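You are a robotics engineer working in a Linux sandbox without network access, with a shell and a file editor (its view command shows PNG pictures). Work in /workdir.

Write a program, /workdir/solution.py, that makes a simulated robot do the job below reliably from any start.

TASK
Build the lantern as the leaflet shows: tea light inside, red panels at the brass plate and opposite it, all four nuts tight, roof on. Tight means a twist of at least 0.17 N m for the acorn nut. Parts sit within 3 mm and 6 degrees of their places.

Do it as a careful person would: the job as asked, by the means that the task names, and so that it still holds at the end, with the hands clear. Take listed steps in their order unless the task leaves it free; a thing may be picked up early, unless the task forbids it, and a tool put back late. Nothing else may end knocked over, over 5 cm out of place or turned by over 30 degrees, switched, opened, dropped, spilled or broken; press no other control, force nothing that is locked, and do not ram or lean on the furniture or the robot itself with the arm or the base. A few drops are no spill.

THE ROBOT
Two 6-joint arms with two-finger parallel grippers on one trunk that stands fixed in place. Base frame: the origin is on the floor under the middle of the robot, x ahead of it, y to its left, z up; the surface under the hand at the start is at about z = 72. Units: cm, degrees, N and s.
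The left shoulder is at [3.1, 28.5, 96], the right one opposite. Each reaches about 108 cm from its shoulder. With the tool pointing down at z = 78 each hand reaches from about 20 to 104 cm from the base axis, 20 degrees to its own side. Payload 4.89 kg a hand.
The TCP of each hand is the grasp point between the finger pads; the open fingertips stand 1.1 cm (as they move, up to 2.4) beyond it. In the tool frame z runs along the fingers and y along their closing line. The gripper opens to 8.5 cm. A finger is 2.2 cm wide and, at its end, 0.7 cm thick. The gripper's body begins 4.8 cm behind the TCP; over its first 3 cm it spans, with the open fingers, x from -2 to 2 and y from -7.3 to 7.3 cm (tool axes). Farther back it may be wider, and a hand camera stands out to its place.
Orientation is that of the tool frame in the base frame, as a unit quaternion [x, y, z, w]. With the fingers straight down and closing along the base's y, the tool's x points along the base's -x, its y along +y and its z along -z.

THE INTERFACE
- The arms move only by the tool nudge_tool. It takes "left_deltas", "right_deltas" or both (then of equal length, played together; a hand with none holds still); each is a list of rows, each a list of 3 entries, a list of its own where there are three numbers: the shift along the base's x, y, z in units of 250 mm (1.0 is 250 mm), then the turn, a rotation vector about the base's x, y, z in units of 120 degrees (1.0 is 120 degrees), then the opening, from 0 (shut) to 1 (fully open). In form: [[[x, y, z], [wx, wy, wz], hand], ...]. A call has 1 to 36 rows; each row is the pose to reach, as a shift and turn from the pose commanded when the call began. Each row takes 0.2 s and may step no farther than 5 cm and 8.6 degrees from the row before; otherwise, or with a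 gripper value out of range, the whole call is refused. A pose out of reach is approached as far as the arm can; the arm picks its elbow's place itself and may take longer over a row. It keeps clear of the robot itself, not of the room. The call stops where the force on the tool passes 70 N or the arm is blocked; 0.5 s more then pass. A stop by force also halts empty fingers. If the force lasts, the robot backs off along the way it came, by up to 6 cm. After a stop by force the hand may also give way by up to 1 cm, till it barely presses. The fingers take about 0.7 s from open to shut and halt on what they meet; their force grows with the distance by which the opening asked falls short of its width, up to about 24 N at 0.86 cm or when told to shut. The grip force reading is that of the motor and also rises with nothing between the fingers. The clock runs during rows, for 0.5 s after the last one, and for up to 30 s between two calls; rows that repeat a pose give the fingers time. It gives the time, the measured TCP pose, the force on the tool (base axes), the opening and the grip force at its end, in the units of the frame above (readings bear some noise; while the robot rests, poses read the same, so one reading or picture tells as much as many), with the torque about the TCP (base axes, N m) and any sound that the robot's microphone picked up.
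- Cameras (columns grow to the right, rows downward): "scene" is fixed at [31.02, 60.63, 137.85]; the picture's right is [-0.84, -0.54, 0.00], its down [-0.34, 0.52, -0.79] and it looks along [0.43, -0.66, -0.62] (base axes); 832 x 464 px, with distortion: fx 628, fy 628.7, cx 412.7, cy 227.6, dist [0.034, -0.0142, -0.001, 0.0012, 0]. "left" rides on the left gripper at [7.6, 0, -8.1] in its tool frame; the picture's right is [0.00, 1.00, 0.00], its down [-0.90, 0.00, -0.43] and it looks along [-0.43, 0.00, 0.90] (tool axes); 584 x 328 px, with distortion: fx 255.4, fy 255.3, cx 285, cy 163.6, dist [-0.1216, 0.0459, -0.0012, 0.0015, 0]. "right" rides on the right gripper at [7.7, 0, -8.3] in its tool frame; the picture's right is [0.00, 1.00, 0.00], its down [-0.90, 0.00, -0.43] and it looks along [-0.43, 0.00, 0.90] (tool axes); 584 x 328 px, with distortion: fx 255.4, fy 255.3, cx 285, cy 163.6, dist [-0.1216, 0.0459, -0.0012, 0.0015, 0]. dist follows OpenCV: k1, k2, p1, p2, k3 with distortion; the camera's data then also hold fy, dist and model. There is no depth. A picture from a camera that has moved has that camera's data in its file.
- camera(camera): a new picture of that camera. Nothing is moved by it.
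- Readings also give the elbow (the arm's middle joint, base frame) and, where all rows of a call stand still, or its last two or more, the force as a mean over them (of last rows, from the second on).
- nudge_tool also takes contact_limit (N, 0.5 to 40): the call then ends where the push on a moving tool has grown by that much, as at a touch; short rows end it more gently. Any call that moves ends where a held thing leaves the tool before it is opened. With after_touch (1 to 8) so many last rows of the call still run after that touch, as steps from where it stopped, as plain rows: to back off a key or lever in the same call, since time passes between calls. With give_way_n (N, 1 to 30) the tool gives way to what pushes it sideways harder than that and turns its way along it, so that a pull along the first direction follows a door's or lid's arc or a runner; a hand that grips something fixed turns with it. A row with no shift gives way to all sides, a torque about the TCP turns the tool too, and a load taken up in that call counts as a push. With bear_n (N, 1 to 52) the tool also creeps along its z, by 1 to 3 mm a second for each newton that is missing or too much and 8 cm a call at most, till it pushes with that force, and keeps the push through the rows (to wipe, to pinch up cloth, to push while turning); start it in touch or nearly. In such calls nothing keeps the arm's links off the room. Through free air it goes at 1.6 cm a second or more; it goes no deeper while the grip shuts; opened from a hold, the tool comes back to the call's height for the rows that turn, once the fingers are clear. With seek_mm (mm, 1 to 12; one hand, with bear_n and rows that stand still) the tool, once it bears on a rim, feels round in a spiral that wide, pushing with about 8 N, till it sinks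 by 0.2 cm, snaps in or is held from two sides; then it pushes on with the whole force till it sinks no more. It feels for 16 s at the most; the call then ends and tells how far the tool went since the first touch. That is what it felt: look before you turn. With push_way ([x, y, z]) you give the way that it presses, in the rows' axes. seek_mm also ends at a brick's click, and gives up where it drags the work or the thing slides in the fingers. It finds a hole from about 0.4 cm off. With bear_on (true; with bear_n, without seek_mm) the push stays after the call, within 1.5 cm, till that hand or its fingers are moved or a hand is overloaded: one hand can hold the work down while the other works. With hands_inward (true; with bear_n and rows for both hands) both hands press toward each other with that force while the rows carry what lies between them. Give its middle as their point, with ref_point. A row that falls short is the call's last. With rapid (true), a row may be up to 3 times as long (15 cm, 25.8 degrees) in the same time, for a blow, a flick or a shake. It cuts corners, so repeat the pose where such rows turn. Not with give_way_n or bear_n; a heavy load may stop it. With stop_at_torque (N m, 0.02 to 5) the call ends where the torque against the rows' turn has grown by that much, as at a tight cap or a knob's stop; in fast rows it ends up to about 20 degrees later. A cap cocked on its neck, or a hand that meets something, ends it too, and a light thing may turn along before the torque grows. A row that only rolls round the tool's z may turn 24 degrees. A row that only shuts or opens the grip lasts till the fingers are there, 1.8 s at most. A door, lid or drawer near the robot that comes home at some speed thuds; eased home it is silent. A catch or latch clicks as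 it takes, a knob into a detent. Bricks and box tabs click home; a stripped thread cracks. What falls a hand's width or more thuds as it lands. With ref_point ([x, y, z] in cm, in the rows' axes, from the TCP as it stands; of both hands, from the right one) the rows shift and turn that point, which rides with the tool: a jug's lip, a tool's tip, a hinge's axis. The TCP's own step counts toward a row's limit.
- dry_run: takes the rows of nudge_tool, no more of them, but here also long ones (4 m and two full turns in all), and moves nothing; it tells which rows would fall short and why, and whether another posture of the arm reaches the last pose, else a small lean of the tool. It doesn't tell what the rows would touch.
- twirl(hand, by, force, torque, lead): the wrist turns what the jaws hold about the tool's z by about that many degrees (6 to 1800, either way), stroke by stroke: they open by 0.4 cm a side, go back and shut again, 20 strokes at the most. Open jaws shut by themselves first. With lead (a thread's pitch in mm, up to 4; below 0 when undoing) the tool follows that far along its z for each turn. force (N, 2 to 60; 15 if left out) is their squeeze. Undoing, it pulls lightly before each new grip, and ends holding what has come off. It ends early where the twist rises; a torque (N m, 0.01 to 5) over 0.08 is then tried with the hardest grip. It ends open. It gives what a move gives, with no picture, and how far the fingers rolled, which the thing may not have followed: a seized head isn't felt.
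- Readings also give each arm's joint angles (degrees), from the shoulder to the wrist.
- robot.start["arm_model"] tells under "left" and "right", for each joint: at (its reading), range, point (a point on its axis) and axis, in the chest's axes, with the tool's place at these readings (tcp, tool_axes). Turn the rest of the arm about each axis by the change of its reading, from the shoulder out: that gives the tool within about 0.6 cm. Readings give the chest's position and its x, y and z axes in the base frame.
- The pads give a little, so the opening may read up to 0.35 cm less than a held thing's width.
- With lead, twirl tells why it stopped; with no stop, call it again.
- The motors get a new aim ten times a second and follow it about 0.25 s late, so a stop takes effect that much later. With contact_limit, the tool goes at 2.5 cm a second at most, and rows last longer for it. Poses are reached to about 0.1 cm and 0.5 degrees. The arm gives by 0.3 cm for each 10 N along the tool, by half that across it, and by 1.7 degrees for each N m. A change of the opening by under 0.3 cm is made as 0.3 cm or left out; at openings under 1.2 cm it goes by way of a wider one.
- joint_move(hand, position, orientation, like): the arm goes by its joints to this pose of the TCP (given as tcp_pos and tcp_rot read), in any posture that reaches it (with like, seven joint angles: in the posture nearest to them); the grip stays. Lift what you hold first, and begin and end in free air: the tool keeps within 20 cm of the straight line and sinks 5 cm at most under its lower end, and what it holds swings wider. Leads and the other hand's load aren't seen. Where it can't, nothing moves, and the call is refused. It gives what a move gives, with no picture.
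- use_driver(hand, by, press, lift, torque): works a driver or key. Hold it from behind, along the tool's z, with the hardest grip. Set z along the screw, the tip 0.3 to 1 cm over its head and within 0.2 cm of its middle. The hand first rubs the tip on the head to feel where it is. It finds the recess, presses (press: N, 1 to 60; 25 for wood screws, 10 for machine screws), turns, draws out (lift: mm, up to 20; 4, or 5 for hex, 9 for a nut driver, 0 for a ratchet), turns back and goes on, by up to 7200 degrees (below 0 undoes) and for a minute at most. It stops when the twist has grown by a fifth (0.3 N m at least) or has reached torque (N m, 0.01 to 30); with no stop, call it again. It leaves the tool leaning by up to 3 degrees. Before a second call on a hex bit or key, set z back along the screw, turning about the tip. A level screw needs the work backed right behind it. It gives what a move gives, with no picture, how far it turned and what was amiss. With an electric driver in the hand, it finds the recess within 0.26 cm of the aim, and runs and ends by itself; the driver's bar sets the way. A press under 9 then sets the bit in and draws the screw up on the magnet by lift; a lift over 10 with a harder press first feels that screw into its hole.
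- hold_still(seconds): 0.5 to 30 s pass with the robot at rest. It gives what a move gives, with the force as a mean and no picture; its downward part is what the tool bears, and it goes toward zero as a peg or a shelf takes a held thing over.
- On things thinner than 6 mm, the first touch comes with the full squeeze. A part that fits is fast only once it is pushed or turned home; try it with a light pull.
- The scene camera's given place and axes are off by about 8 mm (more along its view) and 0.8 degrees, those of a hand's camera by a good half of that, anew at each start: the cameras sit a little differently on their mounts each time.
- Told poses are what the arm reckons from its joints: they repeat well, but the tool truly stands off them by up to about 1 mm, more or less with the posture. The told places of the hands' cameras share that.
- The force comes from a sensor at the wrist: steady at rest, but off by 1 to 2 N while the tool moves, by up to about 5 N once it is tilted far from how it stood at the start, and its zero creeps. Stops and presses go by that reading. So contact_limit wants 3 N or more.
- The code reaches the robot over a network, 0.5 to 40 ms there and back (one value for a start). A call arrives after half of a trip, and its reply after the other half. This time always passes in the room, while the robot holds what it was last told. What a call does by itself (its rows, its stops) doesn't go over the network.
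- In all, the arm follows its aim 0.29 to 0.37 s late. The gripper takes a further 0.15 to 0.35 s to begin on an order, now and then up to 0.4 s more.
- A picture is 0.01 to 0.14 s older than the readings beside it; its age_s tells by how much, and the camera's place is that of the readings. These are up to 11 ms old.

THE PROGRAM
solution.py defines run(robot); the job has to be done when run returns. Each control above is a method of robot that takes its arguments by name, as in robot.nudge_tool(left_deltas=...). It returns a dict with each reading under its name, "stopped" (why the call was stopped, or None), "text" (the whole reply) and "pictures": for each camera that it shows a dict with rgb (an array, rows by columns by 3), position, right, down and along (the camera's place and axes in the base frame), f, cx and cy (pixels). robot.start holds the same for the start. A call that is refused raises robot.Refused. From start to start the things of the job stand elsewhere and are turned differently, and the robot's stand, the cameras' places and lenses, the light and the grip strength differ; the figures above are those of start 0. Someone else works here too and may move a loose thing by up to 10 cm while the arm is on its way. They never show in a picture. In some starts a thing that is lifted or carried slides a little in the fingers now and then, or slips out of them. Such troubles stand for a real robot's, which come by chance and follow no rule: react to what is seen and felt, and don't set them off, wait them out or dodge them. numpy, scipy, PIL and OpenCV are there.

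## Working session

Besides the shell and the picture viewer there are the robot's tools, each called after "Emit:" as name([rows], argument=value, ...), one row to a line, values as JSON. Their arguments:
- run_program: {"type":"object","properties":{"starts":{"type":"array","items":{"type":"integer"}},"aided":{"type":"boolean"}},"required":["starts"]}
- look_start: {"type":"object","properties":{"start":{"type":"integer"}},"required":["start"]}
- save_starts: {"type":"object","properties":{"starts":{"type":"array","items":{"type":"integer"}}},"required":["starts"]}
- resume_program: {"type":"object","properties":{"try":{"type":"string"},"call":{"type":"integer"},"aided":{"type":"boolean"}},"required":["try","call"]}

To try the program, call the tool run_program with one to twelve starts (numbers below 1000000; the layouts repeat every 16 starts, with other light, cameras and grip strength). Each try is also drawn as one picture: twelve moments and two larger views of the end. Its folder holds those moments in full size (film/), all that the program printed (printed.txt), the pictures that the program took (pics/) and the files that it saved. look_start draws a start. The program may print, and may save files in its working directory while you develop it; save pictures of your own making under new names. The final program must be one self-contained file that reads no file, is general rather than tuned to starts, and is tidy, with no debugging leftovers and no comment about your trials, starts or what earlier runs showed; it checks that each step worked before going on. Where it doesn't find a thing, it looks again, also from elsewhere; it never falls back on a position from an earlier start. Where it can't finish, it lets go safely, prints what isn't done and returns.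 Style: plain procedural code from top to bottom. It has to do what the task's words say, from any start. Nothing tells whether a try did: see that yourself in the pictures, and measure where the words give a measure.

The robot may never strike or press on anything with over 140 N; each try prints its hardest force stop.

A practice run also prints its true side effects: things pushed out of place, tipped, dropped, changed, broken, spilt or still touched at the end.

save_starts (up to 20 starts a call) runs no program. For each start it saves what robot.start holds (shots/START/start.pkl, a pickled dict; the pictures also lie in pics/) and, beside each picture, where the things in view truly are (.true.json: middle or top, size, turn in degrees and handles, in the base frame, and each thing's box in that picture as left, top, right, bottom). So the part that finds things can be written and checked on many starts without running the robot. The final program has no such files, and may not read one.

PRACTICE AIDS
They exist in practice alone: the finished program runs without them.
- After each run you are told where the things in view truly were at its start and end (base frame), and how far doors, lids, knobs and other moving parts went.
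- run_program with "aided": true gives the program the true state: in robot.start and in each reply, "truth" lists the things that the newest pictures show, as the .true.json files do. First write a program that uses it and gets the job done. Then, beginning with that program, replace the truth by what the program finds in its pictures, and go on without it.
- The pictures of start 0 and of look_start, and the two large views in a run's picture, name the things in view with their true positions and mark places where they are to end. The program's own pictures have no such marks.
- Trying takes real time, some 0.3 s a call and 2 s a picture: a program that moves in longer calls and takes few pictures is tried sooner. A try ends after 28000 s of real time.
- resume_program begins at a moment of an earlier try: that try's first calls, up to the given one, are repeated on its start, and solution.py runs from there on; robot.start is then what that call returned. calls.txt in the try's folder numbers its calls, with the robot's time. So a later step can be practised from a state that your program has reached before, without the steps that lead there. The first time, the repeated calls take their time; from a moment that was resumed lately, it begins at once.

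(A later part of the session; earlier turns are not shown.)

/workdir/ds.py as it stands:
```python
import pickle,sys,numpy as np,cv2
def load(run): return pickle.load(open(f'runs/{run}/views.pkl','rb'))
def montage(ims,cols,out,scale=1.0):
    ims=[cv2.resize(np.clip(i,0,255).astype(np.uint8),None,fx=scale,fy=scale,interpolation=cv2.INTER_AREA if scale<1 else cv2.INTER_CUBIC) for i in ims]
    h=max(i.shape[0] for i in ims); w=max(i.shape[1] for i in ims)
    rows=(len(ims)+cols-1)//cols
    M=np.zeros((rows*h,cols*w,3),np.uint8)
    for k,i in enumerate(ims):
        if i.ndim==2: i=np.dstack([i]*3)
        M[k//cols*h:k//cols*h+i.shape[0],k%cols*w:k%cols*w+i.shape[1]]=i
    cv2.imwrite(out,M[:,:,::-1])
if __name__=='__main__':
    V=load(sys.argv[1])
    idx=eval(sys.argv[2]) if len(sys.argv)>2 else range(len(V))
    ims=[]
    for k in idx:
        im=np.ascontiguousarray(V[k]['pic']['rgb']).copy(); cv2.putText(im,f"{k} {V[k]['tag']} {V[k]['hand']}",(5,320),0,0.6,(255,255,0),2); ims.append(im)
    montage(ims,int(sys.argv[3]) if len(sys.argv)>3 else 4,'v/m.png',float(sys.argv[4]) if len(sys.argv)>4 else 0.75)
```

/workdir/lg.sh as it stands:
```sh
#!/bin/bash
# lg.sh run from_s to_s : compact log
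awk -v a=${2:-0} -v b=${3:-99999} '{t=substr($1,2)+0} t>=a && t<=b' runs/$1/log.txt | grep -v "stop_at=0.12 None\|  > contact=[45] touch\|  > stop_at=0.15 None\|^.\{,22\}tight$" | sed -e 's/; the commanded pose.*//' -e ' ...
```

Emit:
run_program(starts=[1,9,5,13,12,8], aided=true)

```text
start 1: the program ran to its end; ended at 1009 s after 484 calls; force stops 0; side effects: none; picture: runs/020_start1/film.png
truly, at the start (base frame, cm): electric tea light middle [60.9, -14.7, 74.7], turned 164.0 degrees; grooved post middle [64.0, 21.8, 77.7], turned -90.0 degrees; grooved post middle [70.0, 21.8, 77.7], turned -90.0 degrees; grooved post middle [76.0, 21.8, 77.7], turned -90.0 degrees; grooved post middle [82.0, 21.8, 77.7], turned -90.0 degrees; star panel middle [64.0, 33.3, 77.3], turned -90.0 degrees; star panel middle [76.0, 33.3, 77.3], turned -90.0 degrees; tree panel middle [70.0, 33.3, 77.3], turned -90.0 degrees; tree panel middle [82.0, 33.3, 77.3], turned -90.0 degrees; top frame middle [78.0, -20.2, 74.5], turned -90.0 degrees; lantern roof middle [57.5, -25.2, 75.1], turned -2.0 degrees; acorn nut middle [60.9, -7.5, 74.1], turned 61.0 degrees; acorn nut middle [71.8, -5.4, 74.1], turned 46.0 degrees; acorn nut middle [76.0, -5.7, 74.1], turned -90.0 degrees; acorn nut middle [82.0, -5.7, 74.1], turned -90.0 degrees; napkin middle [65.4, 55.5, 73.9], its own corners [[57.6, 64.6, 72.5], [58.2, 48.2, 72.5], [72.9, 47.0, 73.6], [72.2, 61.5, 72.5]], 35% lying open
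truly, at the end (base frame, cm): electric tea light middle [60.9, -14.7, 74.7], turned 164.0 degrees; grooved post middle [75.8, 11.6, 78.9], turned -88.0 degrees; grooved post middle [66.2, 11.6, 78.9], turned -89.0 degrees; grooved post middle [66.2, 2.0, 78.9], turned -89.0 degrees; grooved post middle [75.8, 2.0, 78.9], turned -88.0 degrees; star panel middle [68.9, 24.2, 74.2], turned -94.0 degrees; star panel middle [66.2, 6.9, 79.1], turned -90.0 degrees; tree panel middle [70.0, 33.3, 77.3], turned -90.0 degrees; tree panel middle [82.0, 33.3, 77.3], turned -90.0 degrees; top frame middle [78.0, -20.2, 74.5], turned -90.0 degrees; lantern roof middle [57.5, -25.2, 75.1], turned -1.0 degrees; acorn nut middle [60.9, -7.5, 74.1], turned 61.0 degrees; acorn nut middle [71.8, -5.4, 74.1], turned 46.0 degrees; acorn nut middle [76.0, -5.7, 74.1], turned -90.0 degrees; acorn nut middle [82.0, -5.7, 74.1], turned -90.0 degrees; napkin middle [65.4, 55.5, 73.9], its own corners [[57.6, 64.6, 72.5], [58.2, 48.2, 72.5], [72.9, 47.0, 73.6], [72.2, 61.5, 72.5]], 35% lying open
Setback: dev drop.
Setback: there is no way to grip the red panel.
Setback: there is no way to grip the red panel.
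Setback: there is no way to grip the red panel.
Setback: there is no way to grip the red panel.
Setback: there is no way to grip the red panel.
Setback: there is no way to grip the red panel.
Setback: there is no way to grip the red panel.
Setback: there is no way to grip the red panel.
Setback: there is no way to grip the red panel.
Stopped: there is no way to grip the red panel. Not in place: red panel, green panel.

start 9: the program ran to its end; ended at 2065 s after 870 calls; force stops 0; side effects: none; picture: runs/020_start9/film.png
truly, at the start (base frame, cm): electric tea light middle [49.3, -23.3, 73.8], turned 150.0 degrees; grooved post middle [69.0, 6.8, 77.7], turned -90.0 degrees; grooved post middle [75.0, 6.8, 77.7], turned -90.0 degrees; grooved post middle [81.0, 6.8, 77.7], turned -90.0 degrees; grooved post middle [87.0, 6.8, 77.7], turned -90.0 degrees; star panel middle [69.0, 18.3, 77.3], turned -90.0 degrees; star panel middle [81.0, 18.3, 77.3], turned -90.0 degrees; tree panel middle [75.0, 18.3, 77.3], turned -90.0 degrees; tree panel middle [87.0, 18.3, 77.3], turned -90.0 degrees; top frame middle [83.0, -35.2, 74.5], turned -90.0 degrees; lantern roof middle [67.5, -40.8, 75.4], turned -90.0 degrees; acorn nut middle [56.1, -26.0, 73.2], turned -44.0 degrees; acorn nut middle [75.4, -24.0, 74.1], turned 122.0 degrees; acorn nut middle [81.0, -20.7, 74.1], turned -90.0 degrees; acorn nut middle [85.3, -21.0, 74.1], turned 71.0 degrees; napkin middle [70.4, 40.5, 73.9], its own corners [[62.6, 49.6, 72.5], [63.2, 33.2, 72.5], [77.9, 32.0, 73.6], [77.2, 46.5, 72.5]], 35% lying open
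truly, at the end (base frame, cm): electric tea light middle [49.3, -23.3, 73.8], turned 150.0 degrees; grooved post middle [80.8, -3.3, 78.9], turned -87.0 degrees; grooved post middle [71.1, -3.4, 78.9], turned -87.0 degrees; grooved post middle [71.3, -13.0, 78.9], turned -89.0 degrees; grooved post middle [80.8, -13.0, 78.9], turned -89.0 degrees; star panel middle [71.2, -8.3, 79.1], turned 91.0 degrees; star panel middle [80.8, -8.3, 79.1], turned 90.0 degrees; tree panel middle [80.9, 7.9, 74.5], turned 115.0 degrees; tree panel middle [76.0, -3.6, 85.8], turned -3.0 degrees; top frame middle [83.0, -35.2, 74.5], turned -90.0 degrees; lantern roof middle [67.5, -40.8, 75.4], turned -90.0 degrees; acorn nut middle [56.1, -26.0, 73.2], turned -44.0 degrees; acorn nut middle [75.4, -24.0, 74.1], turned 122.0 degrees; acorn nut middle [81.0, -20.7, 74.1], turned -90.0 degrees; acorn nut middle [85.3, -21.0, 74.1], turned 71.0 degrees; white bin middle [70.2, 40.5, 74.0], turned -90.0 degrees
Setback: dev drop.
Setback: dev drop.
Setback: the green panel is stuck.
Setback: dev drop.
Setback: the green panel does not go into its place.
Setback: the green panel is stuck.
Setback: there is no way to grip the green panel.
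Setback: the green panel is not between the fingers.
Setback: there is no way to grip the green panel.
Setback: there is no way to grip the green panel.
Stopped: there is no way to grip the green panel. Not in place: green panel.

start 5: the program ran to its end; ended at 1453 s after 732 calls; force stops 0; side effects: none; picture: runs/020_start5/film.png
truly, at the start (base frame, cm): electric tea light middle [62.3, -9.1, 73.8], turned -3.0 degrees; grooved post middle [74.0, 21.8, 77.7], turned -90.0 degrees; grooved post middle [80.0, 21.8, 77.7], turned -90.0 degrees; grooved post middle [86.0, 21.8, 77.7], turned -90.0 degrees; grooved post middle [92.0, 21.8, 77.7], turned -90.0 degrees; star panel middle [74.0, 33.3, 77.3], turned -90.0 degrees; star panel middle [86.0, 33.3, 77.3], turned -90.0 degrees; tree panel middle [80.0, 33.3, 77.3], turned -90.0 degrees; tree panel middle [92.0, 33.3, 77.3], turned -90.0 degrees; top frame middle [88.0, -20.2, 74.5], turned -90.0 degrees; lantern roof middle [68.0, -27.4, 75.2], turned 65.0 degrees; acorn nut middle [75.5, -6.1, 74.1], turned -69.0 degrees; acorn nut middle [80.7, -4.2, 74.1], turned 71.0 degrees; acorn nut middle [86.0, -5.7, 74.1], turned -90.0 degrees; acorn nut middle [91.0, -5.2, 74.1], turned 5.0 degrees; lantern base middle [81.0, 6.8, 79.0], turned -90.0 degrees
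truly, at the end (base frame, cm): electric tea light middle [81.0, 6.7, 75.9], turned -3.0 degrees; grooved post middle [85.9, 11.6, 78.9], turned -89.0 degrees; grooved post middle [76.3, 11.6, 78.9], turned -90.0 degrees; grooved post middle [76.2, 2.0, 78.9], turned -91.0 degrees; grooved post middle [85.8, 1.9, 78.9], turned -90.0 degrees; star panel middle [76.3, 6.8, 79.1], turned 90.0 degrees; star panel middle [85.9, 6.7, 79.1], turned -90.0 degrees; tree panel middle [86.3, 27.7, 77.0], turned -138.0 degrees; tree panel middle [81.1, 11.6, 79.1], turned 0.0 degrees; top frame middle [88.0, -20.2, 74.5], turned -90.0 degrees; lantern roof middle [68.0, -27.4, 75.2], turned 65.0 degrees; acorn nut middle [75.5, -6.1, 74.1], turned -69.0 degrees; acorn nut middle [80.7, -4.2, 74.1], turned 71.0 degrees; acorn nut middle [86.0, -5.7, 74.1], turned -90.0 degrees; acorn nut middle [91.0, -5.2, 74.1], turned 5.0 degrees; napkin middle [75.4, 55.5, 73.9], its own corners [[67.6, 64.6, 72.5], [68.2, 48.2, 72.5], [82.9, 47.0, 73.6], [82.2, 61.5, 72.5]], 35% lying open
Setback: dev drop.
Setback: dev drop.
Setback: the green panel is stuck.
Setback: dev drop.
Setback: the green panel is stuck.
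Setback: there is no way to grip the green panel.
Setback: there is no way to grip the green panel.
Setback: there is no way to grip the green panel.
Setback: there is no way to grip the green panel.
Setback: there is no way to grip the green panel.
Setback: there is no way to grip the green panel.
Setback: there is no way to grip the green panel.
Setback: there is no way to grip the green panel.
Stopped: there is no way to grip the green panel. Not in place: green panel.

start 13: the program ran to its end; ended at 1208 s after 583 calls; force stops 0; side effects: none; picture: runs/020_start13/film.png
truly, at the start (base frame, cm): electric tea light middle [62.1, -9.9, 74.7], turned 123.0 degrees; grooved post middle [64.0, 26.8, 77.7], turned -90.0 degrees; grooved post middle [70.0, 26.8, 77.7], turned -90.0 degrees; grooved post middle [76.0, 26.8, 77.7], turned -90.0 degrees; grooved post middle [82.0, 26.8, 77.7], turned -90.0 degrees; star panel middle [64.0, 38.3, 77.3], turned -90.0 degrees; star panel middle [76.0, 38.3, 77.3], turned -90.0 degrees; tree panel middle [70.0, 38.3, 77.3], turned -90.0 degrees; tree panel middle [82.0, 38.3, 77.3], turned -90.0 degrees; top frame middle [78.0, -15.2, 74.5], turned -90.0 degrees; lantern roof middle [63.0, -19.5, 75.4], turned 76.0 degrees; acorn nut middle [64.9, -2.0, 74.1], turned -122.0 degrees; acorn nut middle [73.1, -5.9, 74.1], turned 102.0 degrees; acorn nut middle [76.0, -0.7, 74.1], turned -90.0 degrees; acorn nut middle [89.0, -5.3, 73.2], turned 101.0 degrees; lantern base middle [71.0, 11.8, 79.0], turned -90.0 degrees
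truly, at the end (base frame, cm): electric tea light middle [62.1, -9.9, 74.7], turned 123.0 degrees; grooved post middle [75.8, 16.7, 78.9], turned -90.0 degrees; grooved post middle [66.2, 16.5, 78.9], turned -89.0 degrees; grooved post middle [66.2, 7.0, 78.9], turned -90.0 degrees; grooved post middle [75.9, 7.0, 78.9], turned -90.0 degrees; star panel middle [66.3, 11.8, 79.1], turned 90.0 degrees; star panel middle [75.8, 11.9, 79.1], turned -90.0 degrees; tree panel middle [71.0, 16.6, 79.1], turned 1.0 degrees; tree panel middle [71.0, 7.0, 79.1], turned -179.0 degrees; top frame middle [78.0, -15.2, 74.5], turned -90.0 degrees; lantern roof middle [63.0, -19.5, 75.4], turned 76.0 degrees; acorn nut middle [64.9, -2.0, 74.1], turned -122.0 degrees; acorn nut middle [73.1, -5.9, 74.1], turned 102.0 degrees; acorn nut middle [76.0, -0.7, 74.1], turned -90.0 degrees; acorn nut middle [89.0, -5.3, 73.2], turned 101.0 degrees; napkin middle [65.4, 60.5, 73.9], its own corners [[57.6, 69.6, 72.5], [58.2, 53.2, 72.5], [72.9, 52.0, 73.6], [72.2, 66.5, 72.5]], 35% lying open
Setback: dev drop.
Setback: dev drop.
Setback: dev drop.
Setback: dev drop.
Setback: there is no way to grip the green panel.
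The lantern is built.

start 12: the program ran to its end; ended at 2093 s after 1131 calls; force stops 0; side effects: none; picture: runs/020_start12/film.png
truly, at the start (base frame, cm): electric tea light middle [67.5, -8.7, 73.8], turned -55.0 degrees; grooved post middle [79.0, 21.8, 77.7], turned -90.0 degrees; grooved post middle [85.0, 21.8, 77.7], turned -90.0 degrees; grooved post middle [91.0, 21.8, 77.7], turned -90.0 degrees; grooved post middle [97.0, 21.8, 77.7], turned -90.0 degrees; star panel middle [79.0, 33.3, 77.3], turned -90.0 degrees; star panel middle [91.0, 33.3, 77.3], turned -90.0 degrees; tree panel middle [85.0, 33.3, 77.3], turned -90.0 degrees; tree panel middle [97.0, 33.3, 77.3], turned -90.0 degrees; top frame middle [93.0, -20.2, 74.5], turned -90.0 degrees; lantern roof middle [74.9, -21.4, 75.4], turned 51.0 degrees; acorn nut middle [79.0, -5.7, 74.1], turned -90.0 degrees; acorn nut middle [85.0, -5.7, 74.1], turned -90.0 degrees; acorn nut middle [91.0, -5.7, 74.1], turned -90.0 degrees; acorn nut middle [100.2, -8.0, 74.1], turned -4.0 degrees
truly, at the end (base frame, cm): electric tea light middle [67.5, -8.7, 73.8], turned -55.0 degrees; grooved post middle [90.8, 11.4, 78.9], turned -92.0 degrees; grooved post middle [81.2, 11.6, 78.9], turned -93.0 degrees; grooved post middle [81.0, 2.0, 78.9], turned -92.0 degrees; grooved post middle [90.6, 1.8, 78.9], turned -91.0 degrees; star panel middle [79.0, 33.2, 77.3], turned -90.0 degrees; star panel middle [91.0, 33.2, 77.3], turned -90.0 degrees; tree panel middle [85.0, 33.2, 77.3], turned -90.0 degrees; tree panel middle [97.0, 33.2, 77.3], turned -90.0 degrees; top frame middle [86.0, 6.7, 84.1], turned -91.0 degrees; lantern roof middle [85.9, 6.7, 86.3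], turned 90.0 degrees; acorn nut middle [81.2, 11.6, 85.7], turned -154.0 degrees; acorn nut middle [81.1, 2.0, 85.7], turned 149.0 degrees; acorn nut middle [90.7, 1.8, 86.1], turned -111.0 degrees; acorn nut middle [90.8, 11.4, 85.7], turned 87.0 degrees
Setback: dev drop.
Setback: dev drop.
The lantern is built.

start 8: the program ran to its end; ended at 1863 s after 850 calls; force stops 0; side effects: none; picture: runs/020_start8/film.png
truly, at the start (base frame, cm): electric tea light middle [73.1, -8.7, 74.7], turned 31.0 degrees; grooved post middle [74.0, 26.8, 77.7], turned -90.0 degrees; grooved post middle [80.0, 26.8, 77.7], turned -90.0 degrees; grooved post middle [86.0, 26.8, 77.7], turned -90.0 degrees; grooved post middle [92.0, 26.8, 77.7], turned -90.0 degrees; star panel middle [74.0, 38.3, 77.3], turned -90.0 degrees; star panel middle [86.0, 38.3, 77.3], turned -90.0 degrees; tree panel middle [80.0, 38.3, 77.3], turned -90.0 degrees; tree panel middle [92.0, 38.3, 77.3], turned -90.0 degrees; top frame middle [88.0, -15.2, 74.5], turned -90.0 degrees; lantern roof middle [72.0, -18.6, 75.4], turned 83.0 degrees; acorn nut middle [74.0, -0.7, 74.1], turned -90.0 degrees; acorn nut middle [78.8, 1.2, 74.1], turned -70.0 degrees; acorn nut middle [82.5, -4.7, 74.1], turned 88.0 degrees; acorn nut middle [99.3, -4.5, 73.1], turned 60.0 degrees; lantern base middle [81.0, 11.8, 79.0], turned -90.0 degrees
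truly, at the end (base frame, cm): electric tea light middle [73.1, -8.7, 74.7], turned 31.0 degrees; grooved post middle [85.9, 16.6, 78.9], turned -89.0 degrees; grooved post middle [76.3, 16.6, 78.9], turned -90.0 degrees; grooved post middle [76.2, 7.1, 78.9], turned -89.0 degrees; grooved post middle [85.8, 7.0, 78.9], turned -89.0 degrees; star panel middle [74.0, 38.3, 77.3], turned -90.0 degrees; star panel middle [86.0, 38.3, 77.3], turned -90.0 degrees; tree panel middle [80.0, 38.3, 77.3], turned -90.0 degrees; tree panel middle [92.0, 38.3, 77.3], turned -90.0 degrees; top frame middle [81.1, 11.8, 84.1], turned -90.0 degrees; lantern roof middle [81.1, 11.8, 86.3], turned 89.0 degrees; acorn nut middle [76.3, 16.6, 85.7], turned -143.0 degrees; acorn nut middle [76.2, 7.0, 85.7], turned -104.0 degrees; acorn nut middle [85.9, 16.6, 85.7], turned 103.0 degrees; acorn nut middle [85.8, 7.0, 85.7], turned 80.0 degrees; napkin middle [75.4, 60.5, 73.9], its own corners [[67.6, 69.6, 72.5], [68.2, 53.2, 72.5], [82.9, 52.0, 73.6], [82.2, 66.5, 72.5]], 35% lying open
Setback: dev drop.
Setback: dev drop.
Setback: dev drop.
The lantern is built.
```

```bash
cd /workdir; grep -n "strokes\|twists\|thread" runs/020_start12/log.txt | cut -c1-420; awk '/strokes left \[90.[0-9]* +1\./{f=1} f&&/stop_at/{print; n++} n>14{exit}' runs/020_start12/log.txt | cut -c1-170
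```

```text
41:[518s c255 v76] thread True dz [-0.07  0.03  0.59] F [-0.4  0.6 -2.7]
42:[521s c257 v76] strokes left [81.19 11.58 87.24] yaw 120 lean [0. 0.] 225 0.8s
65:[925s c511 v76] twists [0.04, 0.05, 0.02, 0.02, 0.03, 0.01, 0.02, 0.02, 0.01, 0.05, -0.0, 0.0, 0.01, 0.01, -0.02, 0.02, 0.01, 0.08, 0.01, -0.08, 0.02, 0.1, 0.14, 0.17, 0.18, 0.23, 0.18, 0.16, 0.15, 0.18, 0.15, 0.16, 0.11, 0.12, 0.09, 0.06, 0.09, 0.12, 0.11, 0.08, 0.12, 0.12, 0.01, 0.01, 0.05, 0.07, 0.14, 0.19, 0.17, 0.16, 0.15, 0.18, 0.19, 0.2, 0.16, 0.14, 0.1, 0.1, 0.08, 0.1, 0.06, 0.06, 0.09, 0.09, -0.0, 0.09, 0
78:[1081s c586 v95] thread True dz [-0.02 -0.01  0.75] F [-1.6  1.6 -2.7]
79:[1084s c588 v95] strokes left [81.19  1.98 87.24] yaw 120 lean [0. 0.] 225 0.9s
100:[1273s c670 v95] twists [0.01, 0.0, -0.01, 0.04, 0.01, 0.01, 0.02, 0.02, -0.01, 0.04, -0.0, 0.01, 0.0, -0.01, -0.03, 0.04, 0.01, 0.09, 0.01, -0.06, -0.01, 0.06, 0.08, 0.09, 0.07, 0.07, 0.04, 0.07, 0.09, 0.09, 0.13, 0.09, 0.17, 0.15, 0.15, 0.18, 0.19, 0.25, 0.25]
107:[1332s c700 v100] thread True dz [-0.05  0.34  0.6 ] F [ 0.   1.9 -5.7]
108:[1336s c702 v100] strokes left [90.33  1.72 87.32] yaw 30 lean [  8. -14.] 90 0.6s
115:[1549s c847 v100] twists [-0.03, 0.05, -0.06, -0.06, -0.08, -0.05, -0.02, -0.06, -0.08, -0.1, 0.01, -0.03, -0.05, -0.02, -0.03, -0.01, -0.03, -0.03, 0.01, 0.01, -0.0, -0.02, -0.0, -0.0, -0.07, 0.04, -0.06, -0.05, -0.01, -0.01, -0.04, -0.05, -0.04, -0.04, -0.05, -0.03, -0.02, -0.01, -0.04, -0.0, 0.0, -0.03, 0.01, 0.03, 0.01, 0.03, 0.01, 0.01, -0.05, 0.04, -0.06, -0.06, -0.03, -0.04, -0.06, -0.06, -0.0, -0.02, 0.0,
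133:[1758s c946 v123] thread True dz [0.69 0.47 0.66] F [-1.5  2.4 -2.3]
134:[1761s c948 v123] strokes left [90.79 11.58 87.24] yaw 120 lean [0. 0.] 225 0.5s
155:[2033s c1100 v123] twists [0.02, 0.01, 0.03, 0.03, 0.01, 0.05, 0.02, -0.0, 0.01, 0.01, -0.0, 0.03, -0.0, 0.03, -0.0, 0.04, -0.02, 0.02, 0.01, -0.05, -0.0, 0.1, 0.16, 0.16, 0.13, 0.11, 0.11, 0.08, 0.08, 0.03, 0.04, 0.06, 0.08, 0.14, 0.18, 0.22, 0.19, 0.12, 0.16, 0.17, 0.13, 0.13, 0.03, 0.12, 0.11, 0.2, 0.22, 0.18, 0.18, 0.17, 0.19, 0.15, 0.13, 0.09, 0.05, 0.03, 0.09, 0.09, 0.19, 0.24, 0.18, 0.18, 0.17, 0.17, 0.01,
[1357s c708 v100]   > stop_at=0.12 None [90.55  2.45 87.32] yaw -60 lean [-14.  -8.] F [-2.8 -1.8  1.3] T [-0.04 -0.05  0.03] o 2.36
[1397s c735 v100]   > stop_at=0.12 None [90.52  2.47 87.27] yaw -60 lean [-14.  -8.] F [-0.3  1.   0.5] T [-0.12 -0.16  0.04] o 2.4
[1434s c762 v100]   > stop_at=0.12 None [90.55  2.48 87.29] yaw -60 lean [-14.  -8.] F [ 0.6 -0.7  0.9] T [-0.16 -0.12  0.04] o 2.32
[1470s c789 v100]   > stop_at=0.12 the torque grew by the amount asked [90.11  1.92 87.05] yaw 4 lean [  1. -16.] F [ 0.7 -0.1  2. ] T [-0.15 -0.01 -0.08] o 2.32
[1508s c816 v100]   > stop_at=0.12 None [90.54  2.52 87.28] yaw -60 lean [-14.  -8.] F [0.7 1.2 1.2] T [-0.13 -0.12  0.04] o 2.32
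[1756s c943 v123]   > stop_at=0.15 None [90.96 12.11 87.94] yaw -105 lean [-15.   4.] F [-0.5  2.   0.9] T [-0.21 -0.15  0.11] o 2.4
[1782s c954 v123]   > stop_at=0.12 None [90.81 11.53 87.17] yaw -38 lean [0. 0.] F [-1.3  1.5 -0.5] T [-0.25 -0.14 -0.01] o 2.28
[1784s c955 v123]   > stop_at=0.12 None [90.81 11.53 87.21] yaw -105 lean [ 0. -0.] F [-1.4  1.1  0.7] T [-0.16 -0.08  0.01] o 2.28
[1796s c960 v123]   > stop_at=0.12 None [90.82 11.62 87.2 ] yaw -38 lean [0. 0.] F [-1.6  4.3  0.9] T [-0.25 -0.03  0.02] o 2.36
[1799s c961 v123]   > stop_at=0.12 None [90.8  11.61 87.21] yaw -105 lean [ 0. -0.] F [1.3 3.  0.8] T [-0.15 -0.15  0.03] o 2.36
[1812s c966 v123]   > stop_at=0.12 None [90.82 11.55 87.21] yaw -37 lean [0. 0.] F [-1.8  1.3 -1.4] T [-0.18 -0.21  0.  ] o 2.32
[1814s c967 v123]   > stop_at=0.12 None [90.82 11.5  87.24] yaw -105 lean [ 0. -0.] F [-0.9  0.8 -2.2] T [-0.15 -0.03  0.05] o 2.32
[1827s c972 v123]   > stop_at=0.12 None [90.82 11.55 87.25] yaw -38 lean [ 0. -0.] F [-0.3  1.6  0.8] T [-0.19 -0.12  0.03] o 2.36
[1829s c973 v123]   > stop_at=0.12 None [90.73 11.55 87.2 ] yaw -105 lean [-0. -0.] F [-0.9  1.5  0.3] T [-0.17  0.    0.  ] o 2.36
[1841s c978 v123]   > stop_at=0.12 None [90.8  11.63 87.2 ] yaw -37 lean [0. 0.] F [-2.1  4.   0.8] T [-0.2  -0.08  0.02] o 2.32
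```

```bash
cd /workdir; grep "twists" runs/020_start12/log.txt runs/020_start8/log.txt | sed -e 's/.*twists//' -e 's/0\.//g' -e 's/,//g' | cut -c1-900; sed -n 104,116p runs/020_start12/log.txt | cut -c1-170; grep "picked" runs/020_start12/log.txt runs/020_start8/log.txt| cut -c1-80 | awk '{print $NF}' | tr '\n' ' '
```

```text
 [04 05 02 02 03 01 02 02 01 05 -0 0 01 01 -02 02 01 08 01 -08 02 1 14 17 18 23 18 16 15 18 15 16 11 12 09 06 09 12 11 08 12 12 01 01 05 07 14 19 17 16 15 18 19 2 16 14 1 1 08 1 06 06 09 09 -0 09 04 02 1 23 17 22 16 13 17 17 15 16 16 13 11 11 05 05 09 09 01 1 04 04 06 12 15 23 14 17 19 17 13 15 13 15 13 13 09 07 09 09 -0 -19 01 11 07 04 01 1 17 16 24 13 19 17 17 17 15 12 11 12 12 07 11 11 01 13 09 06 01 06 04 17 22 17 18 19 17 18 14 16 14 11 12 08 04 04 01 -13 0 16 12 1 05 02 1 16 22 18 17 19 18 2 18 12 17 1 09 11 11 11 01 17 14 1 07 05 07 13 19 23 21 13 19 17 2 17 16 14 13 12 13 13]
 [01 0 -01 04 01 01 02 02 -01 04 -0 01 0 -01 -03 04 01 09 01 -06 -01 06 08 09 07 07 04 07 09 09 13 09 17 15 15 18 19 25 25]
 [-03 05 -06 -06 -08 -05 -02 -06 -08 -1 01 -03 -05 -02 -03 -01 -03 -03 01 01 -0 -02 -0 -0 -07 04 -06 -05 -01 -01 -04 -05 -04 -04 -05 -03 -02 -01 -04 -0 0 -03 01 03 01 03 01 01 -05 04 -06 -06 -03 -04 -06 -06 -0 -02 0 -03 -05 -02 -01 -0 -01 -03 02 -01 02 05 -01 -01 -06 -08 -04 -05 -03 -06 -05 -05 -06 -05 -02 -03 -02 -03 -06 -06 -01 02 0 01 -03 01 -0 -0 -05 03 -07 -02 -04 -04 -02 -04 -05 -01 -04 -04 02 -04 01 -01 03 01 -01 -01 -05 -01 04 04 -16 -03 05 07 07]
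 [02 01 03 03 01 05 02 -0 01 01 -0 03 -0 03 -0 04 -02 02 01 -05 -0 1 16 16 13 11 11 08 08 03 04 06 08 14 18 22 19 12 16 17 13 13 03 12 11 2 22 18 18 17 19 15 13 09 05 03 09 09 19 24 18 18 17 17 01 01 18 12 16 21 21 21 19 17 13 11 07 05 01 07 1 16 2 19 17 17 -0 07 08 12 12 18 22 22 19 16 18 13 09 05 07 03 11 16 23 23]
 [-01 02 -01 04 -0 03 -02 03 02 02 -01 03 03 02 -0 01 -0 09 01 08 09 11 12 16 21 24 26 26]
 [0 02 -02 -0 -01 0 -02 -0 -01 01 -03 01 -03 02 -03 01 -02 06 -02 -13 -02 08 1 09 09 11 13 17 18 22 22]
 [01 01 -01 02 -03 01 -02 03 01 0 -01 -04 -01 02 -01 -01 -01 07 -02 04 06 03 06 05 07 08 1 17 18 17 21 25 25]
 [-01 01 -03 -02 -02 -01 -03 02 0 01 -0 01 -02 01 -0 02 02 05 -0 -15 01 13 12 13 15 27 16 27 34 34]
[1319s c692 v100] lined [90.74  2.03 88.93] tilt 0 yaw 30.1 err [ 0.04 -0.07 -0.07] true tilt 0 yaw -105.0 | moved in hand [-0.    0.01 -0.06] bq 0.71 target shift [ 0.01
[1325s c694 v100]   > contact=4 touch [90.31  1.59 88.03] yaw 30 lean [  7. -13.] F [1.1 1.3 1.3] T [-0.17  0.13 -0.06] o 2.4
[1327s c695 v100]   > stop_at=0.15 None [90.24  1.93 88.01] yaw -8 lean [ -2. -15.] F [1.3 1.6 1.2] T [-0.1   0.25 -0.05] o 2.4
[1332s c700 v100] thread True dz [-0.05  0.34  0.6 ] F [ 0.   1.9 -5.7]
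[1336s c702 v100] strokes left [90.33  1.72 87.32] yaw 30 lean [  8. -14.] 90 0.6s
[1357s c708 v100]   > stop_at=0.12 None [90.55  2.45 87.32] yaw -60 lean [-14.  -8.] F [-2.8 -1.8  1.3] T [-0.04 -0.05  0.03] o 2.36
[1397s c735 v100]   > stop_at=0.12 None [90.52  2.47 87.27] yaw -60 lean [-14.  -8.] F [-0.3  1.   0.5] T [-0.12 -0.16  0.04] o 2.4
[1434s c762 v100]   > stop_at=0.12 None [90.55  2.48 87.29] yaw -60 lean [-14.  -8.] F [ 0.6 -0.7  0.9] T [-0.16 -0.12  0.04] o 2.32
[1470s c789 v100]   > stop_at=0.12 the torque grew by the amount asked [90.11  1.92 87.05] yaw 4 lean [  1. -16.] F [ 0.7 -0.1  2. ] T [-0.15 -0.01 -0.08] o 2.32
[1508s c816 v100]   > stop_at=0.12 None [90.54  2.52 87.28] yaw -60 lean [-14.  -8.] F [0.7 1.2 1.2] T [-0.13 -0.12  0.04] o 2.32
[1549s c847 v100] tight
[1549s c847 v100] twists [-0.03, 0.05, -0.06, -0.06, -0.08, -0.05, -0.02, -0.06, -0.08, -0.1, 0.01, -0.03, -0.05, -0.02, -0.03, -0.01, -0.03, -0.03, 0.01, 0.01, -0.0, -0.
[1563s c853 v102] inspected nut left q 0.84 [100.12  -8.07  74.12] tilt 0 yaw 9.8 err [-0.08  0.03  0.02] true tilt 0 yaw -4.0 slot None
23.6 23.4 24.0 24.0 23.9 23.1 23.7 23.1 24.0 23.3 24.0 23.6 24.3 40.8 40.7 41.1 40.5 40.9 40.5 40.7 40.9 40.3 40.8 41.6 40.2 40.8 40.7 40.7 41.0 
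```

```bash
cd /workdir; for s in 1 13; do echo == $s; grep -n "DEV DROP" runs/020_start$s/log.txt | head -1 | cut -c1-20; ./lg.sh 020_start$s 370 99999 150 | grep -v "survey\|picked\|post" | awk '/no way/{n++} n<2||/13/' | head -64; done
```

```text
== 1
32:[361s c190 v56] D
[430s c219 v68] inspected red panel left q 0.86 [69.01 24.26 74.16] tilt 90 err [0.11 0.06 -0.04] true tilt 90 slot None
[430s c219 v68] TROUBLE there is no way to grip the red panel
[495s c248 v80] inspected red panel left q 0.80 [76.13 33.33 77.5] tilt 2 err [0.13 0.03 0.2] true tilt 0 slot None
[495s c248 v80] plan 0.1s left cost 7.0 w 0.3 o 2.7/2.7 [76.02 33.4 81.83] yaw 89 lean [-1. -1.] -> slot 0 [66.24 6.83 83.48] yaw 90
[519s c262 v82] lined [66.24 6.81 90.67] tilt 0 err [0.04 0.01 0.17] true tilt 1 | moved in hand [-0.04 0.01 -0.01] bq 0.76
[544s c272 v84] inspected red panel left q 0.70 [66.4 6.9 79.16] tilt 0 err [0.2 0 0.06] true tilt 0 slot 0
[553s c276 v86] inspected red panel left q 0.87 [69.03 24.27 74.17] tilt 90 err [0.13 0.07 -0.03] true tilt 90 slot None
[808s c392 v134] inspected red panel left q 0.90 [69.01 24.28 74.21] tilt 90 err [0.11 0.08 0.01] true tilt 90 slot None
[808s c392 v134] TROUBLE there is no way to grip the red panel
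[937s c450 v158] inspected red panel left q 0.89 [69.03 24.25 74.2] tilt 90 err [0.13 0.05 0] true tilt 90 slot None
[1000s c479 v170] inspected red panel left q 0.86 [69.03 24.28 74.21] tilt 91 err [0.13 0.08 0.01] true tilt 90 slot None
[1009s c484 v170] end 1368s real
== 13
32:[444s c216 v68] D
[370s c176 v61] plan 0.2s left cost 4.3 w 2.0 o 4.4/4.4 [82.09 26.75 81.91] yaw -1 -> slot 3 [75.85 6.95 83.11] yaw -0
[391s c190 v63] lined [75.83 6.99 92.65] tilt 0 err [0.13 -0.01 0.15] true tilt 0 | moved in hand [0.06 -0.02 0.09] bq 0.75
[423s c204 v67] inspected red panel left q 0.84 [64.11 38.27 77.55] tilt 1 err [0.11 -0.03 0.25] true tilt 0 slot None
[423s c204 v67] plan 0.1s left cost 5.7 w 0.3 o 2.7/2.7 [64.02 38.3 81.88] yaw 89 lean [0 -1.] -> slot 0 [66.25 11.76 83.5] yaw 90
[444s c216 v68] DEV DROP red panel from [64.36 35.27 92.74]
[446s c218 v68] TROUBLE dev drop
[513s c245 v80] inspected red panel left q 0.83 [59.39 35.25 73.64] tilt 108 err [0.09 0.05 0.14] true tilt 108 slot None
[513s c245 v80] plan 0.6s left cost 20.2 w 8.3 o 8.5/8.5 [60.52 35.22 74.87] yaw -1 lean [1. -18.] -> slot None left [50.05 1.61 84.49] yaw 90 lean [-
[526s c253 v81] over edges [60.65 34.96 74.59] yaw -1 lean [0 -18.] planned [60.54 35.19 74.87] yaw -1 lean [1. -18.] F [-0.9 0.2 -0.4]
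[536s c259 v81] plan 0.1s right cost 11.0 w 0.3 o 2.7/2.7 [50.09 -3.08 88.02] yaw -0 lean [45. 0] -> slot 0 [66.25 11.76 83.5] yaw 90
[567s c276 v83] lined [66.23 11.79 90.86] tilt 0 err [0.03 0.09 0.16] true tilt 1 | moved in hand [-0.05 0.02 0.13] bq 0.72
[596s c286 v85] inspected red panel left q 0.70 [66.36 11.75 79.27] tilt 1 err [0.06 -0.05 0.17] true tilt 0 slot 0
[602s c290 v87] inspected red panel left q 0.83 [76.18 38.24 77.52] tilt 2 err [0.18 -0.06 0.22] true tilt 0 slot None
[602s c290 v87] plan 0.1s left cost 5.7 w 0.3 o 2.7/2.7 [76.08 38.3 81.85] yaw 89 lean [-1. -1.] -> slot 1 [75.85 11.75 83.5] yaw 90
[623s c302 v88] DEV DROP red panel from [76. 17.66 92.63]
[626s c304 v88] TROUBLE dev drop
[693s c332 v100] inspected red panel left q 0.85 [81.33 25.49 74.57] tilt 72 err [0.03 0.09 0.17] true tilt 72 slot None
[693s c332 v100] plan 0.6s left cost 18.9 w 8.3 o 8.5/8.5 [81.36 25.33 75.08] yaw -82 lean [17. 3.] -> slot None left [50.05 0.38 85.3] yaw 90 lean [-
[711s c341 v101] over edges [81.15 25.33 74.82] yaw -82 lean [17. 3.] planned [81.37 25.34 75.09] yaw -82 lean [17. 3.] F [0 0.6 -1.6]
[726s c348 v101] plan 0.1s right cost 11.8 w 0.3 o 2.7/2.7 [50.1 -3.05 88.] yaw -0 lean [45. 0] -> slot 1 [75.85 11.75 83.5] yaw 90
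[757s c365 v103] lined [75.84 11.67 90.82] tilt 0 err [0.04 -0.13 0.42] true tilt 0 | moved in hand [0.04 0 0.14] bq 0.82
[783s c375 v105] inspected red panel left q 0.75 [76. 11.87 79.18] tilt 1 err [0.2 -0.03 0.08] true tilt 0 slot 1
[788s c379 v107] inspected green panel left q 0.72 [70.09 38.24 77.54] tilt 4 err [0.09 -0.06 0.24] true tilt 0 slot None
[788s c379 v107] plan 0.1s left cost 3.7 w 0.3 o 2.7/2.7 [69.81 38.32 81.86] yaw 90 lean [-1. -4.] -> slot 0 [71.06 16.55 83.5] yaw -0
[808s c391 v108] DEV DROP green panel from [70.15 38.29 90.06]
[811s c393 v108] TROUBLE dev drop
[874s c421 v120] inspected green panel left q 0.79 [65.52 38.35 74.86] tilt 90 err [0.02 -0.05 0.26] true tilt 90 slot None
[874s c421 v120] plan 0.5s left cost 17.4 w 8.3 o 8.5/8.5 [65.52 38.35 75.39] yaw -0 -> slot None left [50.05 0.38 85.3] yaw 90 lean [-45. 0]
[888s c429 v121] over edges [65.53 38.59 75.12] yaw 0 planned [65.51 38.36 75.37] yaw -0 F [-0.2 0.2 -0.9]
[899s c435 v121] plan 0.1s right cost 10.3 w 0.3 o 2.7/2.7 [50.01 -3.11 88.02] yaw -0 lean [45. 0] -> slot 0 [71.06 16.55 83.5] yaw -0
[930s c452 v123] lined [70.98 16.58 91.01] tilt 0 err [0.08 -0.02 0.41] true tilt 1 | moved in hand [0 0.01 0.3] bq 0.77
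[961s c463 v125] inspected green panel left q 0.60 [71.08 16.65 79.27] tilt 1 err [0.08 0.05 0.17] true tilt 0 slot 0
[968s c467 v127] inspected green panel left q 0.76 [82.13 38.22 77.49] tilt 4 err [0.13 -0.08 0.19] true tilt 0 slot None
[968s c467 v127] plan 0.1s left cost 4.6 w 0.3 o 2.7/2.7 [81.82 38.31 81.81] yaw 89 lean [-1. -4.] -> slot 1 [71.05 6.95 83.5] yaw -0
[990s c479 v128] DEV DROP green panel from [78.39 27.75 92.64]
[992s c481 v128] TROUBLE dev drop
[1053s c509 v140] inspected green panel left q 0.70 [86.71 31.8 73.7] tilt 90 err [0.01 0 0.1] true tilt 89 slot None
[1053s c509 v140] TROUBLE there is no way to grip the green panel
[1115s c538 v152] inspected green panel left q 0.77 [86.71 31.79 73.8] tilt 91 err [0.01 -0.01 0.2] true tilt 89 slot None
[1115s c538 v152] plan 0.7s left cost 24.3 w 8.3 o 8.5/8.5 [86.18 30.45 74.86] yaw 74 lean [-3. -7.] -> slot None left [50.05 1.77 84.64] yaw -90 lean
[1128s c546 v153] over edges [86.4 30.45 74.77] yaw 74 lean [-3. -7.] planned [86.18 30.48 74.86] yaw 74 lean [-3. -7.] F [-1.3 1.2 1.]
[1143s c553 v153] plan 0.1s right cost 8.9 w 0.3 o 2.7/2.7 [50.11 -3.06 88.06] yaw 0 lean [45. 0] -> slot 1 [71.05 6.95 83.5] yaw -0
[1172s c570 v155] lined [71.09 7. 90.9] tilt 0 err [0.09 0 0.2] true tilt 2 | moved in hand [-0.01 0.05 0.23] bq 0.71
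[1203s c581 v157] inspected green panel left q 0.54 [71.13 6.85 79.1] tilt 1 err [0.13 -0.15 0] true tilt 0 slot 1
[1208s c583 v157] end 1609s real
```

```bash
cd /workdir; for s in 9 5; do echo == $s; ./lg.sh 020_start$s 370 99999 150 | grep -v "survey\|picked\|post\|lined\|dev drop" | awk '/no way/{n++} n<3' | sed -e 's/ panel//' -e 's/ left q/ q/' | tail -n +8 | head -48; done
```

```text
== 9
[546s c264 v73] inspected red q 0.75 [71.29 -8.11 79.32] tilt 0 err [0.09 0.09 0.22] true tilt 0 slot 0
[552s c268 v75] inspected red q 0.77 [81.05 18.37 77.42] tilt 0 err [0.05 0.07 0.12] true tilt 0 slot None
[552s c268 v75] plan 0.2s left cost 10.8 w 0.3 o 2.7/2.7 [81.05 18.67 81.71] yaw -89 lean [-15. 0] -> slot 1 [80.78 -7.84 83.5] yaw -90 lean [-15. 0]
[574s c280 v76] DEV DROP red from [80.94 6.57 92.74]
[643s c310 v88] inspected red q 0.84 [74.73 3.75 74.9] tilt 90 err [-0.07 0.15 0.1] true tilt 90 slot None
[643s c310 v88] plan 0.6s left cost 20.6 w 8.3 o 8.5/8.5 [77.02 5.6 75.43] yaw 39 -> slot None left [54.98 2.46 83.25] yaw 90 lean [-45. 0]
[657s c318 v89] over edges [77.08 5.43 75.18] yaw 39 planned [76.97 5.59 75.44] yaw 39 F [0.4 -0.2 0.2]
[668s c324 v89] plan 0.1s right cost 8.7 w 0.3 o 2.7/2.7 [54.96 -3.04 88.09] yaw -0 lean [45. 0] -> slot 1 [80.78 -8.15 83.54] yaw 90
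[716s c344 v91] > bear_n=7 seek_mm=3 None [80.68 -7.96 84.01] yaw 90 lean [-4. 0] F [0.7 -0.1 1.8] T [0.17 -0.01 0.04] o 0.28
[734s c352 v93] inspected red q 0.72 [80.93 -8.13 79.23] tilt 0 err [0.23 0.17 0.13] true tilt 0 slot 1
[740s c356 v95] inspected green q 0.67 [74.97 18.35 77.5] tilt 3 err [-0.03 0.05 0.2] true tilt 0 slot None
[740s c356 v95] plan 0.1s left cost 6.6 w 0.3 o 2.7/2.7 [74.72 18.28 81.83] yaw -90 lean [1. -3.] -> slot 0 [75.99 -3.33 83.54] yaw -0
[761s c368 v96] TROUBLE the green is stuck
[822s c399 v108] inspected green q 0.70 [75.11 18.33 77.46] tilt 5 err [0.01 0.13 0.16] true tilt 0 slot None
[822s c399 v108] plan 0.1s left cost 6.7 w 0.3 o 2.7/2.7 [74.77 18.4 81.78] yaw 88 lean [-1. -4.] -> slot 0 [75.99 -3.33 83.54] yaw -0
[844s c411 v109] DEV DROP green from [75.8 2.07 92.63]
[907s c440 v121] inspected green q 0.75 [87.06 18.31 77.49] tilt 4 err [0.06 0.01 0.19] true tilt 0 slot None
[907s c440 v121] plan 0.1s left cost 7.5 w 0.3 o 2.7/2.7 [86.76 18.38 81.81] yaw 89 lean [-1. -4.] -> slot 0 [75.99 -3.33 83.54] yaw -0
[923s c450 v122] > contact=6 touch [86.8 18.43 83.35] yaw 90 lean [-1. -4.] F [-0.3 -1.6 0.6] T [0.14 0.03 0.02] o 0.28
[952s c457 v123] > bear_n=7 seek_mm=3 None [75.46 -3.41 91.62] yaw 5 lean [0 -1.] F [-2.9 -5. 6.7] T [-0.07 -0.08 -0.14] o 0.32
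[964s c459 v123] > bear_n=7 seek_mm=3 None [74.79 -3.84 90.84] yaw 9 lean [0 -2.] F [4.5 -4.4 4.7] T [-0.14 -0.34 -0.14] o 0.32
[978s c461 v123] > bear_n=7 seek_mm=3 it sank and bears again, or is held from two sides [74.2 -4.23 89.63] yaw 10 lean [1. -1.] F [-0.6 -2.6 0] T [0.
[993s c469 v124] > bear_n=7 seek_mm=3 it sank and bears again, or is held from two sides [76.03 -3.32 90.68] yaw 4 F [0 -1.4 1.4] T [0.2 0.03 0.02] o 
[1005s c471 v124] > bear_n=7 seek_mm=3 it sank and bears again, or is held from two sides [75.13 -3.42 89.87] yaw 7 lean [-1. -2.] F [-0.3 -1.5 0.6] T
[1013s c473 v124] > bear_n=7 seek_mm=3 it sank and bears again, or is held from two sides [74.84 -3.61 89.23] yaw 8 lean [-1. -3.] F [-2.5 -1.5 1.] T 
[1028s c481 v125] > bear_n=7 seek_mm=3 it sank and bears again, or is held from two sides [75.78 -3.32 90.11] yaw 3 lean [1. -1.] F [-0.1 -1.1 0.2] T 
[1034s c483 v125] > bear_n=7 seek_mm=3 it sank and bears again, or is held from two sides [75.25 -3.56 89.55] yaw 5 lean [1. -2.] F [0 -0.9 0.4] T [0.
[1046s c485 v125] > bear_n=7 seek_mm=3 None [74.4 -3.74 88.85] yaw 9 lean [1. -3.] F [5.3 -4.9 7.9] T [-0.07 -0.13 0.02] o 0.32
[1053s c489 v125] TROUBLE the green does not go into its place
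[1053s c489 v125] set aside green
[1082s c495 v126] > bear_n=7 seek_mm=3 None [86.95 18.36 81.46] yaw 91 F [2.1 -3.1 6.5] T [0.18 -0.04 -0.03] o 0.32
[1147s c528 v138] inspected green q 0.72 [87.1 16.28 77.1] tilt 90 err [0 0.08 0.1] true tilt 90 slot None
[1147s c528 v138] plan 0.2s right cost 18.8 w 0.3 o 2.7/2.7 [87.16 12.29 77.93] yaw -89 lean [45. 1.] -> slot None [81.04 17.52 81.4] yaw 90 lean [45.
[1206s c553 v142] inspected green q 0.70 [81.04 18.45 77.49] tilt 2 err [-0.06 0.05 0.19] true tilt 0 slot None
[1206s c553 v142] plan 0.1s left cost 7.2 w 0.3 o 2.7/2.7 [80.88 18.41 81.82] yaw 91 lean [1. -2.] -> slot 0 [75.99 -3.33 83.54] yaw -0
[1251s c570 v144] > bear_n=7 seek_mm=3 None [76.22 -3.28 92.09] yaw -0 F [-6. 0.7 8.3] T [0.23 0.29 0.09] o 0.32
[1275s c580 v146] inspected green q 0.54 [76.29 -3.16 79.32] tilt 1 err [-0.01 0.14 0.22] true tilt 0 slot None
[1275s c580 v146] plan 0.1s right cost 8.4 w 0.3 o 2.7/2.7 [76.23 -3.24 83.65] yaw 1 lean [1. -1.] -> slot 0 [75.99 -3.33 83.54] yaw -0
[1326s c598 v148] > bear_n=7 seek_mm=3 None [76.29 -3.17 92.02] yaw 4 lean [-1. 0] F [3.9 -0.5 6.3] T [0.04 0.17 0.02] o 0.28
[1345s c600 v148] > bear_n=7 seek_mm=3 None [76.43 -3.1 91.22] yaw 11 lean [-1. 3.] F [6.3 -0.8 6.8] T [0.09 0.27 0.02] o 0.28
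[1361s c602 v148] > bear_n=7 seek_mm=3 None [77.29 -3.27 89.56] yaw 11 lean [-2. 4.] F [4.8 0.8 5.4] T [-0.02 0.29 0] o 0.32
[1378s c610 v149] > bear_n=7 seek_mm=3 it sank and bears again, or is held from two sides [76.19 -3.45 91.69] yaw -0 lean [1. -18.] F [1.8 -1.2 -1.] T
[1388s c612 v149] > bear_n=7 seek_mm=3 it sank and bears again, or is held from two sides [76.32 -3.4 90.42] yaw 2 lean [1. -17.] F [4.2 0 -0.6] T [0.
[1395s c614 v149] > bear_n=7 seek_mm=3 it sank and bears again, or is held from two sides [77.13 -3.1 89.43] yaw 4 lean [2. -15.] F [4.3 -1.4 -0.5] T 
[1413s c622 v150] > bear_n=7 seek_mm=3 it sank and bears again, or is held from two sides [76.17 -3.37 88.85] yaw -3 lean [2. -25.] F [4. -1.2 -1.] T 
[1431s c624 v150] > bear_n=7 seek_mm=3 None [76.45 -3.47 88.27] yaw -7 lean [0 -24.] F [3. -0.4 4.8] T [0.2 0.08 0.04] o 0.32
[1450s c626 v150] > bear_n=7 seek_mm=3 None [76.45 -3.7 88.17] yaw -9 lean [0 -24.] F [3. 0.4 3.5] T [0.19 0.19 0.11] o 0.28
[1466s c633 v150] TROUBLE the green is stuck
== 5
[564s c277 v80] plan 0.1s left cost 7.3 w 0.3 o 2.7/2.7 [86.02 33.26 81.85] yaw 90 lean [0 -1.] -> slot 1 [85.84 6.72 83.48] yaw 90
[584s c289 v81] DEV DROP red from [86.03 27.37 92.64]
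[646s c318 v93] inspected red q 0.72 [86.31 35.74 77.11] tilt 90 err [0.01 -0.06 0.11] true tilt 90 slot None
[646s c318 v93] plan 0.2s left cost 9.9 w 0.3 o 2.7/2.7 [86.37 39.73 77.94] yaw 92 lean [-45. 4.] -> slot None [86.1 34.05 81.33] yaw -90 lean [-45. 0
[691s c342 v97] inspected red q 0.79 [85.9 33.17 77.54] tilt 5 err [0.1 -0.03 0.24] true tilt 3 slot None
[691s c342 v97] plan 0.1s left cost 7.9 w 0.3 o 2.7/2.7 [85.56 33.25 81.86] yaw -90 lean [-1. -4.] -> slot 1 [85.84 6.72 83.48] yaw 90
[745s c367 v101] inspected red q 0.73 [85.98 6.67 79.16] tilt 0 err [0.18 -0.03 0.06] true tilt 0 slot 1
[751s c371 v103] inspected green q 0.69 [80.09 33.26 77.46] tilt 5 err [0.09 -0.04 0.16] true tilt 0 slot None
[751s c371 v103] plan 0.1s left cost 4.4 w 0.3 o 2.7/2.7 [79.75 33.2 81.78] yaw -90 lean [1. -5.] -> slot 0 [81.05 11.53 83.48] yaw -0
[773s c383 v104] TROUBLE the green is stuck
[832s c413 v116] inspected green q 0.73 [80.18 33.23 77.41] tilt 5 err [0.18 -0.07 0.11] true tilt 0 slot None
[832s c413 v116] plan 0.1s left cost 4.6 w 0.3 o 2.7/2.7 [79.85 33.31 81.73] yaw 88 lean [-1. -4.] -> slot 0 [81.05 11.53 83.48] yaw -0
[853s c425 v117] DEV DROP green from [80.66 22.37 92.66]
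[914s c454 v129] inspected green q 0.70 [92.11 33.22 77.51] tilt 5 err [0.11 -0.08 0.21] true tilt 0 slot None
[914s c454 v129] plan 0.1s left cost 5.0 w 0.3 o 2.7/2.7 [91.78 33.33 81.83] yaw 89 lean [-1. -4.] -> slot 0 [81.05 11.53 83.48] yaw -0
[933s c466 v130] TROUBLE the green is stuck
[994s c496 v142] inspected green q 0.70 [92.12 33.17 77.5] tilt 4 err [0.02 -0.03 0.2] true tilt 0 slot None
[994s c496 v142] plan 0.1s left cost 5.5 w 0.3 o 2.7/2.7 [91.8 33.27 81.82] yaw -91 lean [-1. -4.] -> slot 0 [81.05 11.53 83.48] yaw -0
[1043s c520 v146] inspected green q 0.66 [81.07 11.48 79.13] tilt 1 err [-0.03 -0.12 0.03] true tilt 0 slot 0
[1051s c524 v148] inspected green q 0.77 [86.33 27.73 77.04] tilt 90 err [0.03 0.03 0.04] true tilt 90 slot None
[1051s c524 v148] TROUBLE there is no way to grip the green
[1107s c553 v160] inspected green q 0.78 [86.34 27.71 77.03] tilt 90 err [0.04 0.01 0.03] true tilt 90 slot None
[1107s c553 v160] TROUBLE there is no way to grip the green
[1162s c582 v172] inspected green q 0.78 [86.33 27.72 77.04] tilt 90 err [0.03 0.02 0.04] true tilt 90 slot None
```

```bash
cd /workdir; grep "survey" runs/020_start9/log.txt | sed -n 5,6p | tr ';' '\n' | grep "survey\|panel" | cut -c1-100; python3 - <<'E'
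from dev import *
ims=[]
for run,idx in (('020_start1',(66,67)),('020_start5',(146,147)),('020_start9',(113,122))):
    V=load(run)
    for i in idx: ims.append(np.ascontiguousarray(V[i]['pic']['rgb']))
montage(ims,2,'v/m.png',1.0)
E
```

```text
[880s c435 v119] survey 18s missing [] frame [ 82.9 -35.1  74.5] t0
 green panel [87.  18.4 77.6] t3
 green panel [80.7  7.3 74.8] t91
[1124s c523 v136] survey 13s missing [] frame [ 83.  -35.   74.6] t0
 green panel [80.7  7.6 74.7] t91
 green panel [87.1 16.3 77.1] t90
```

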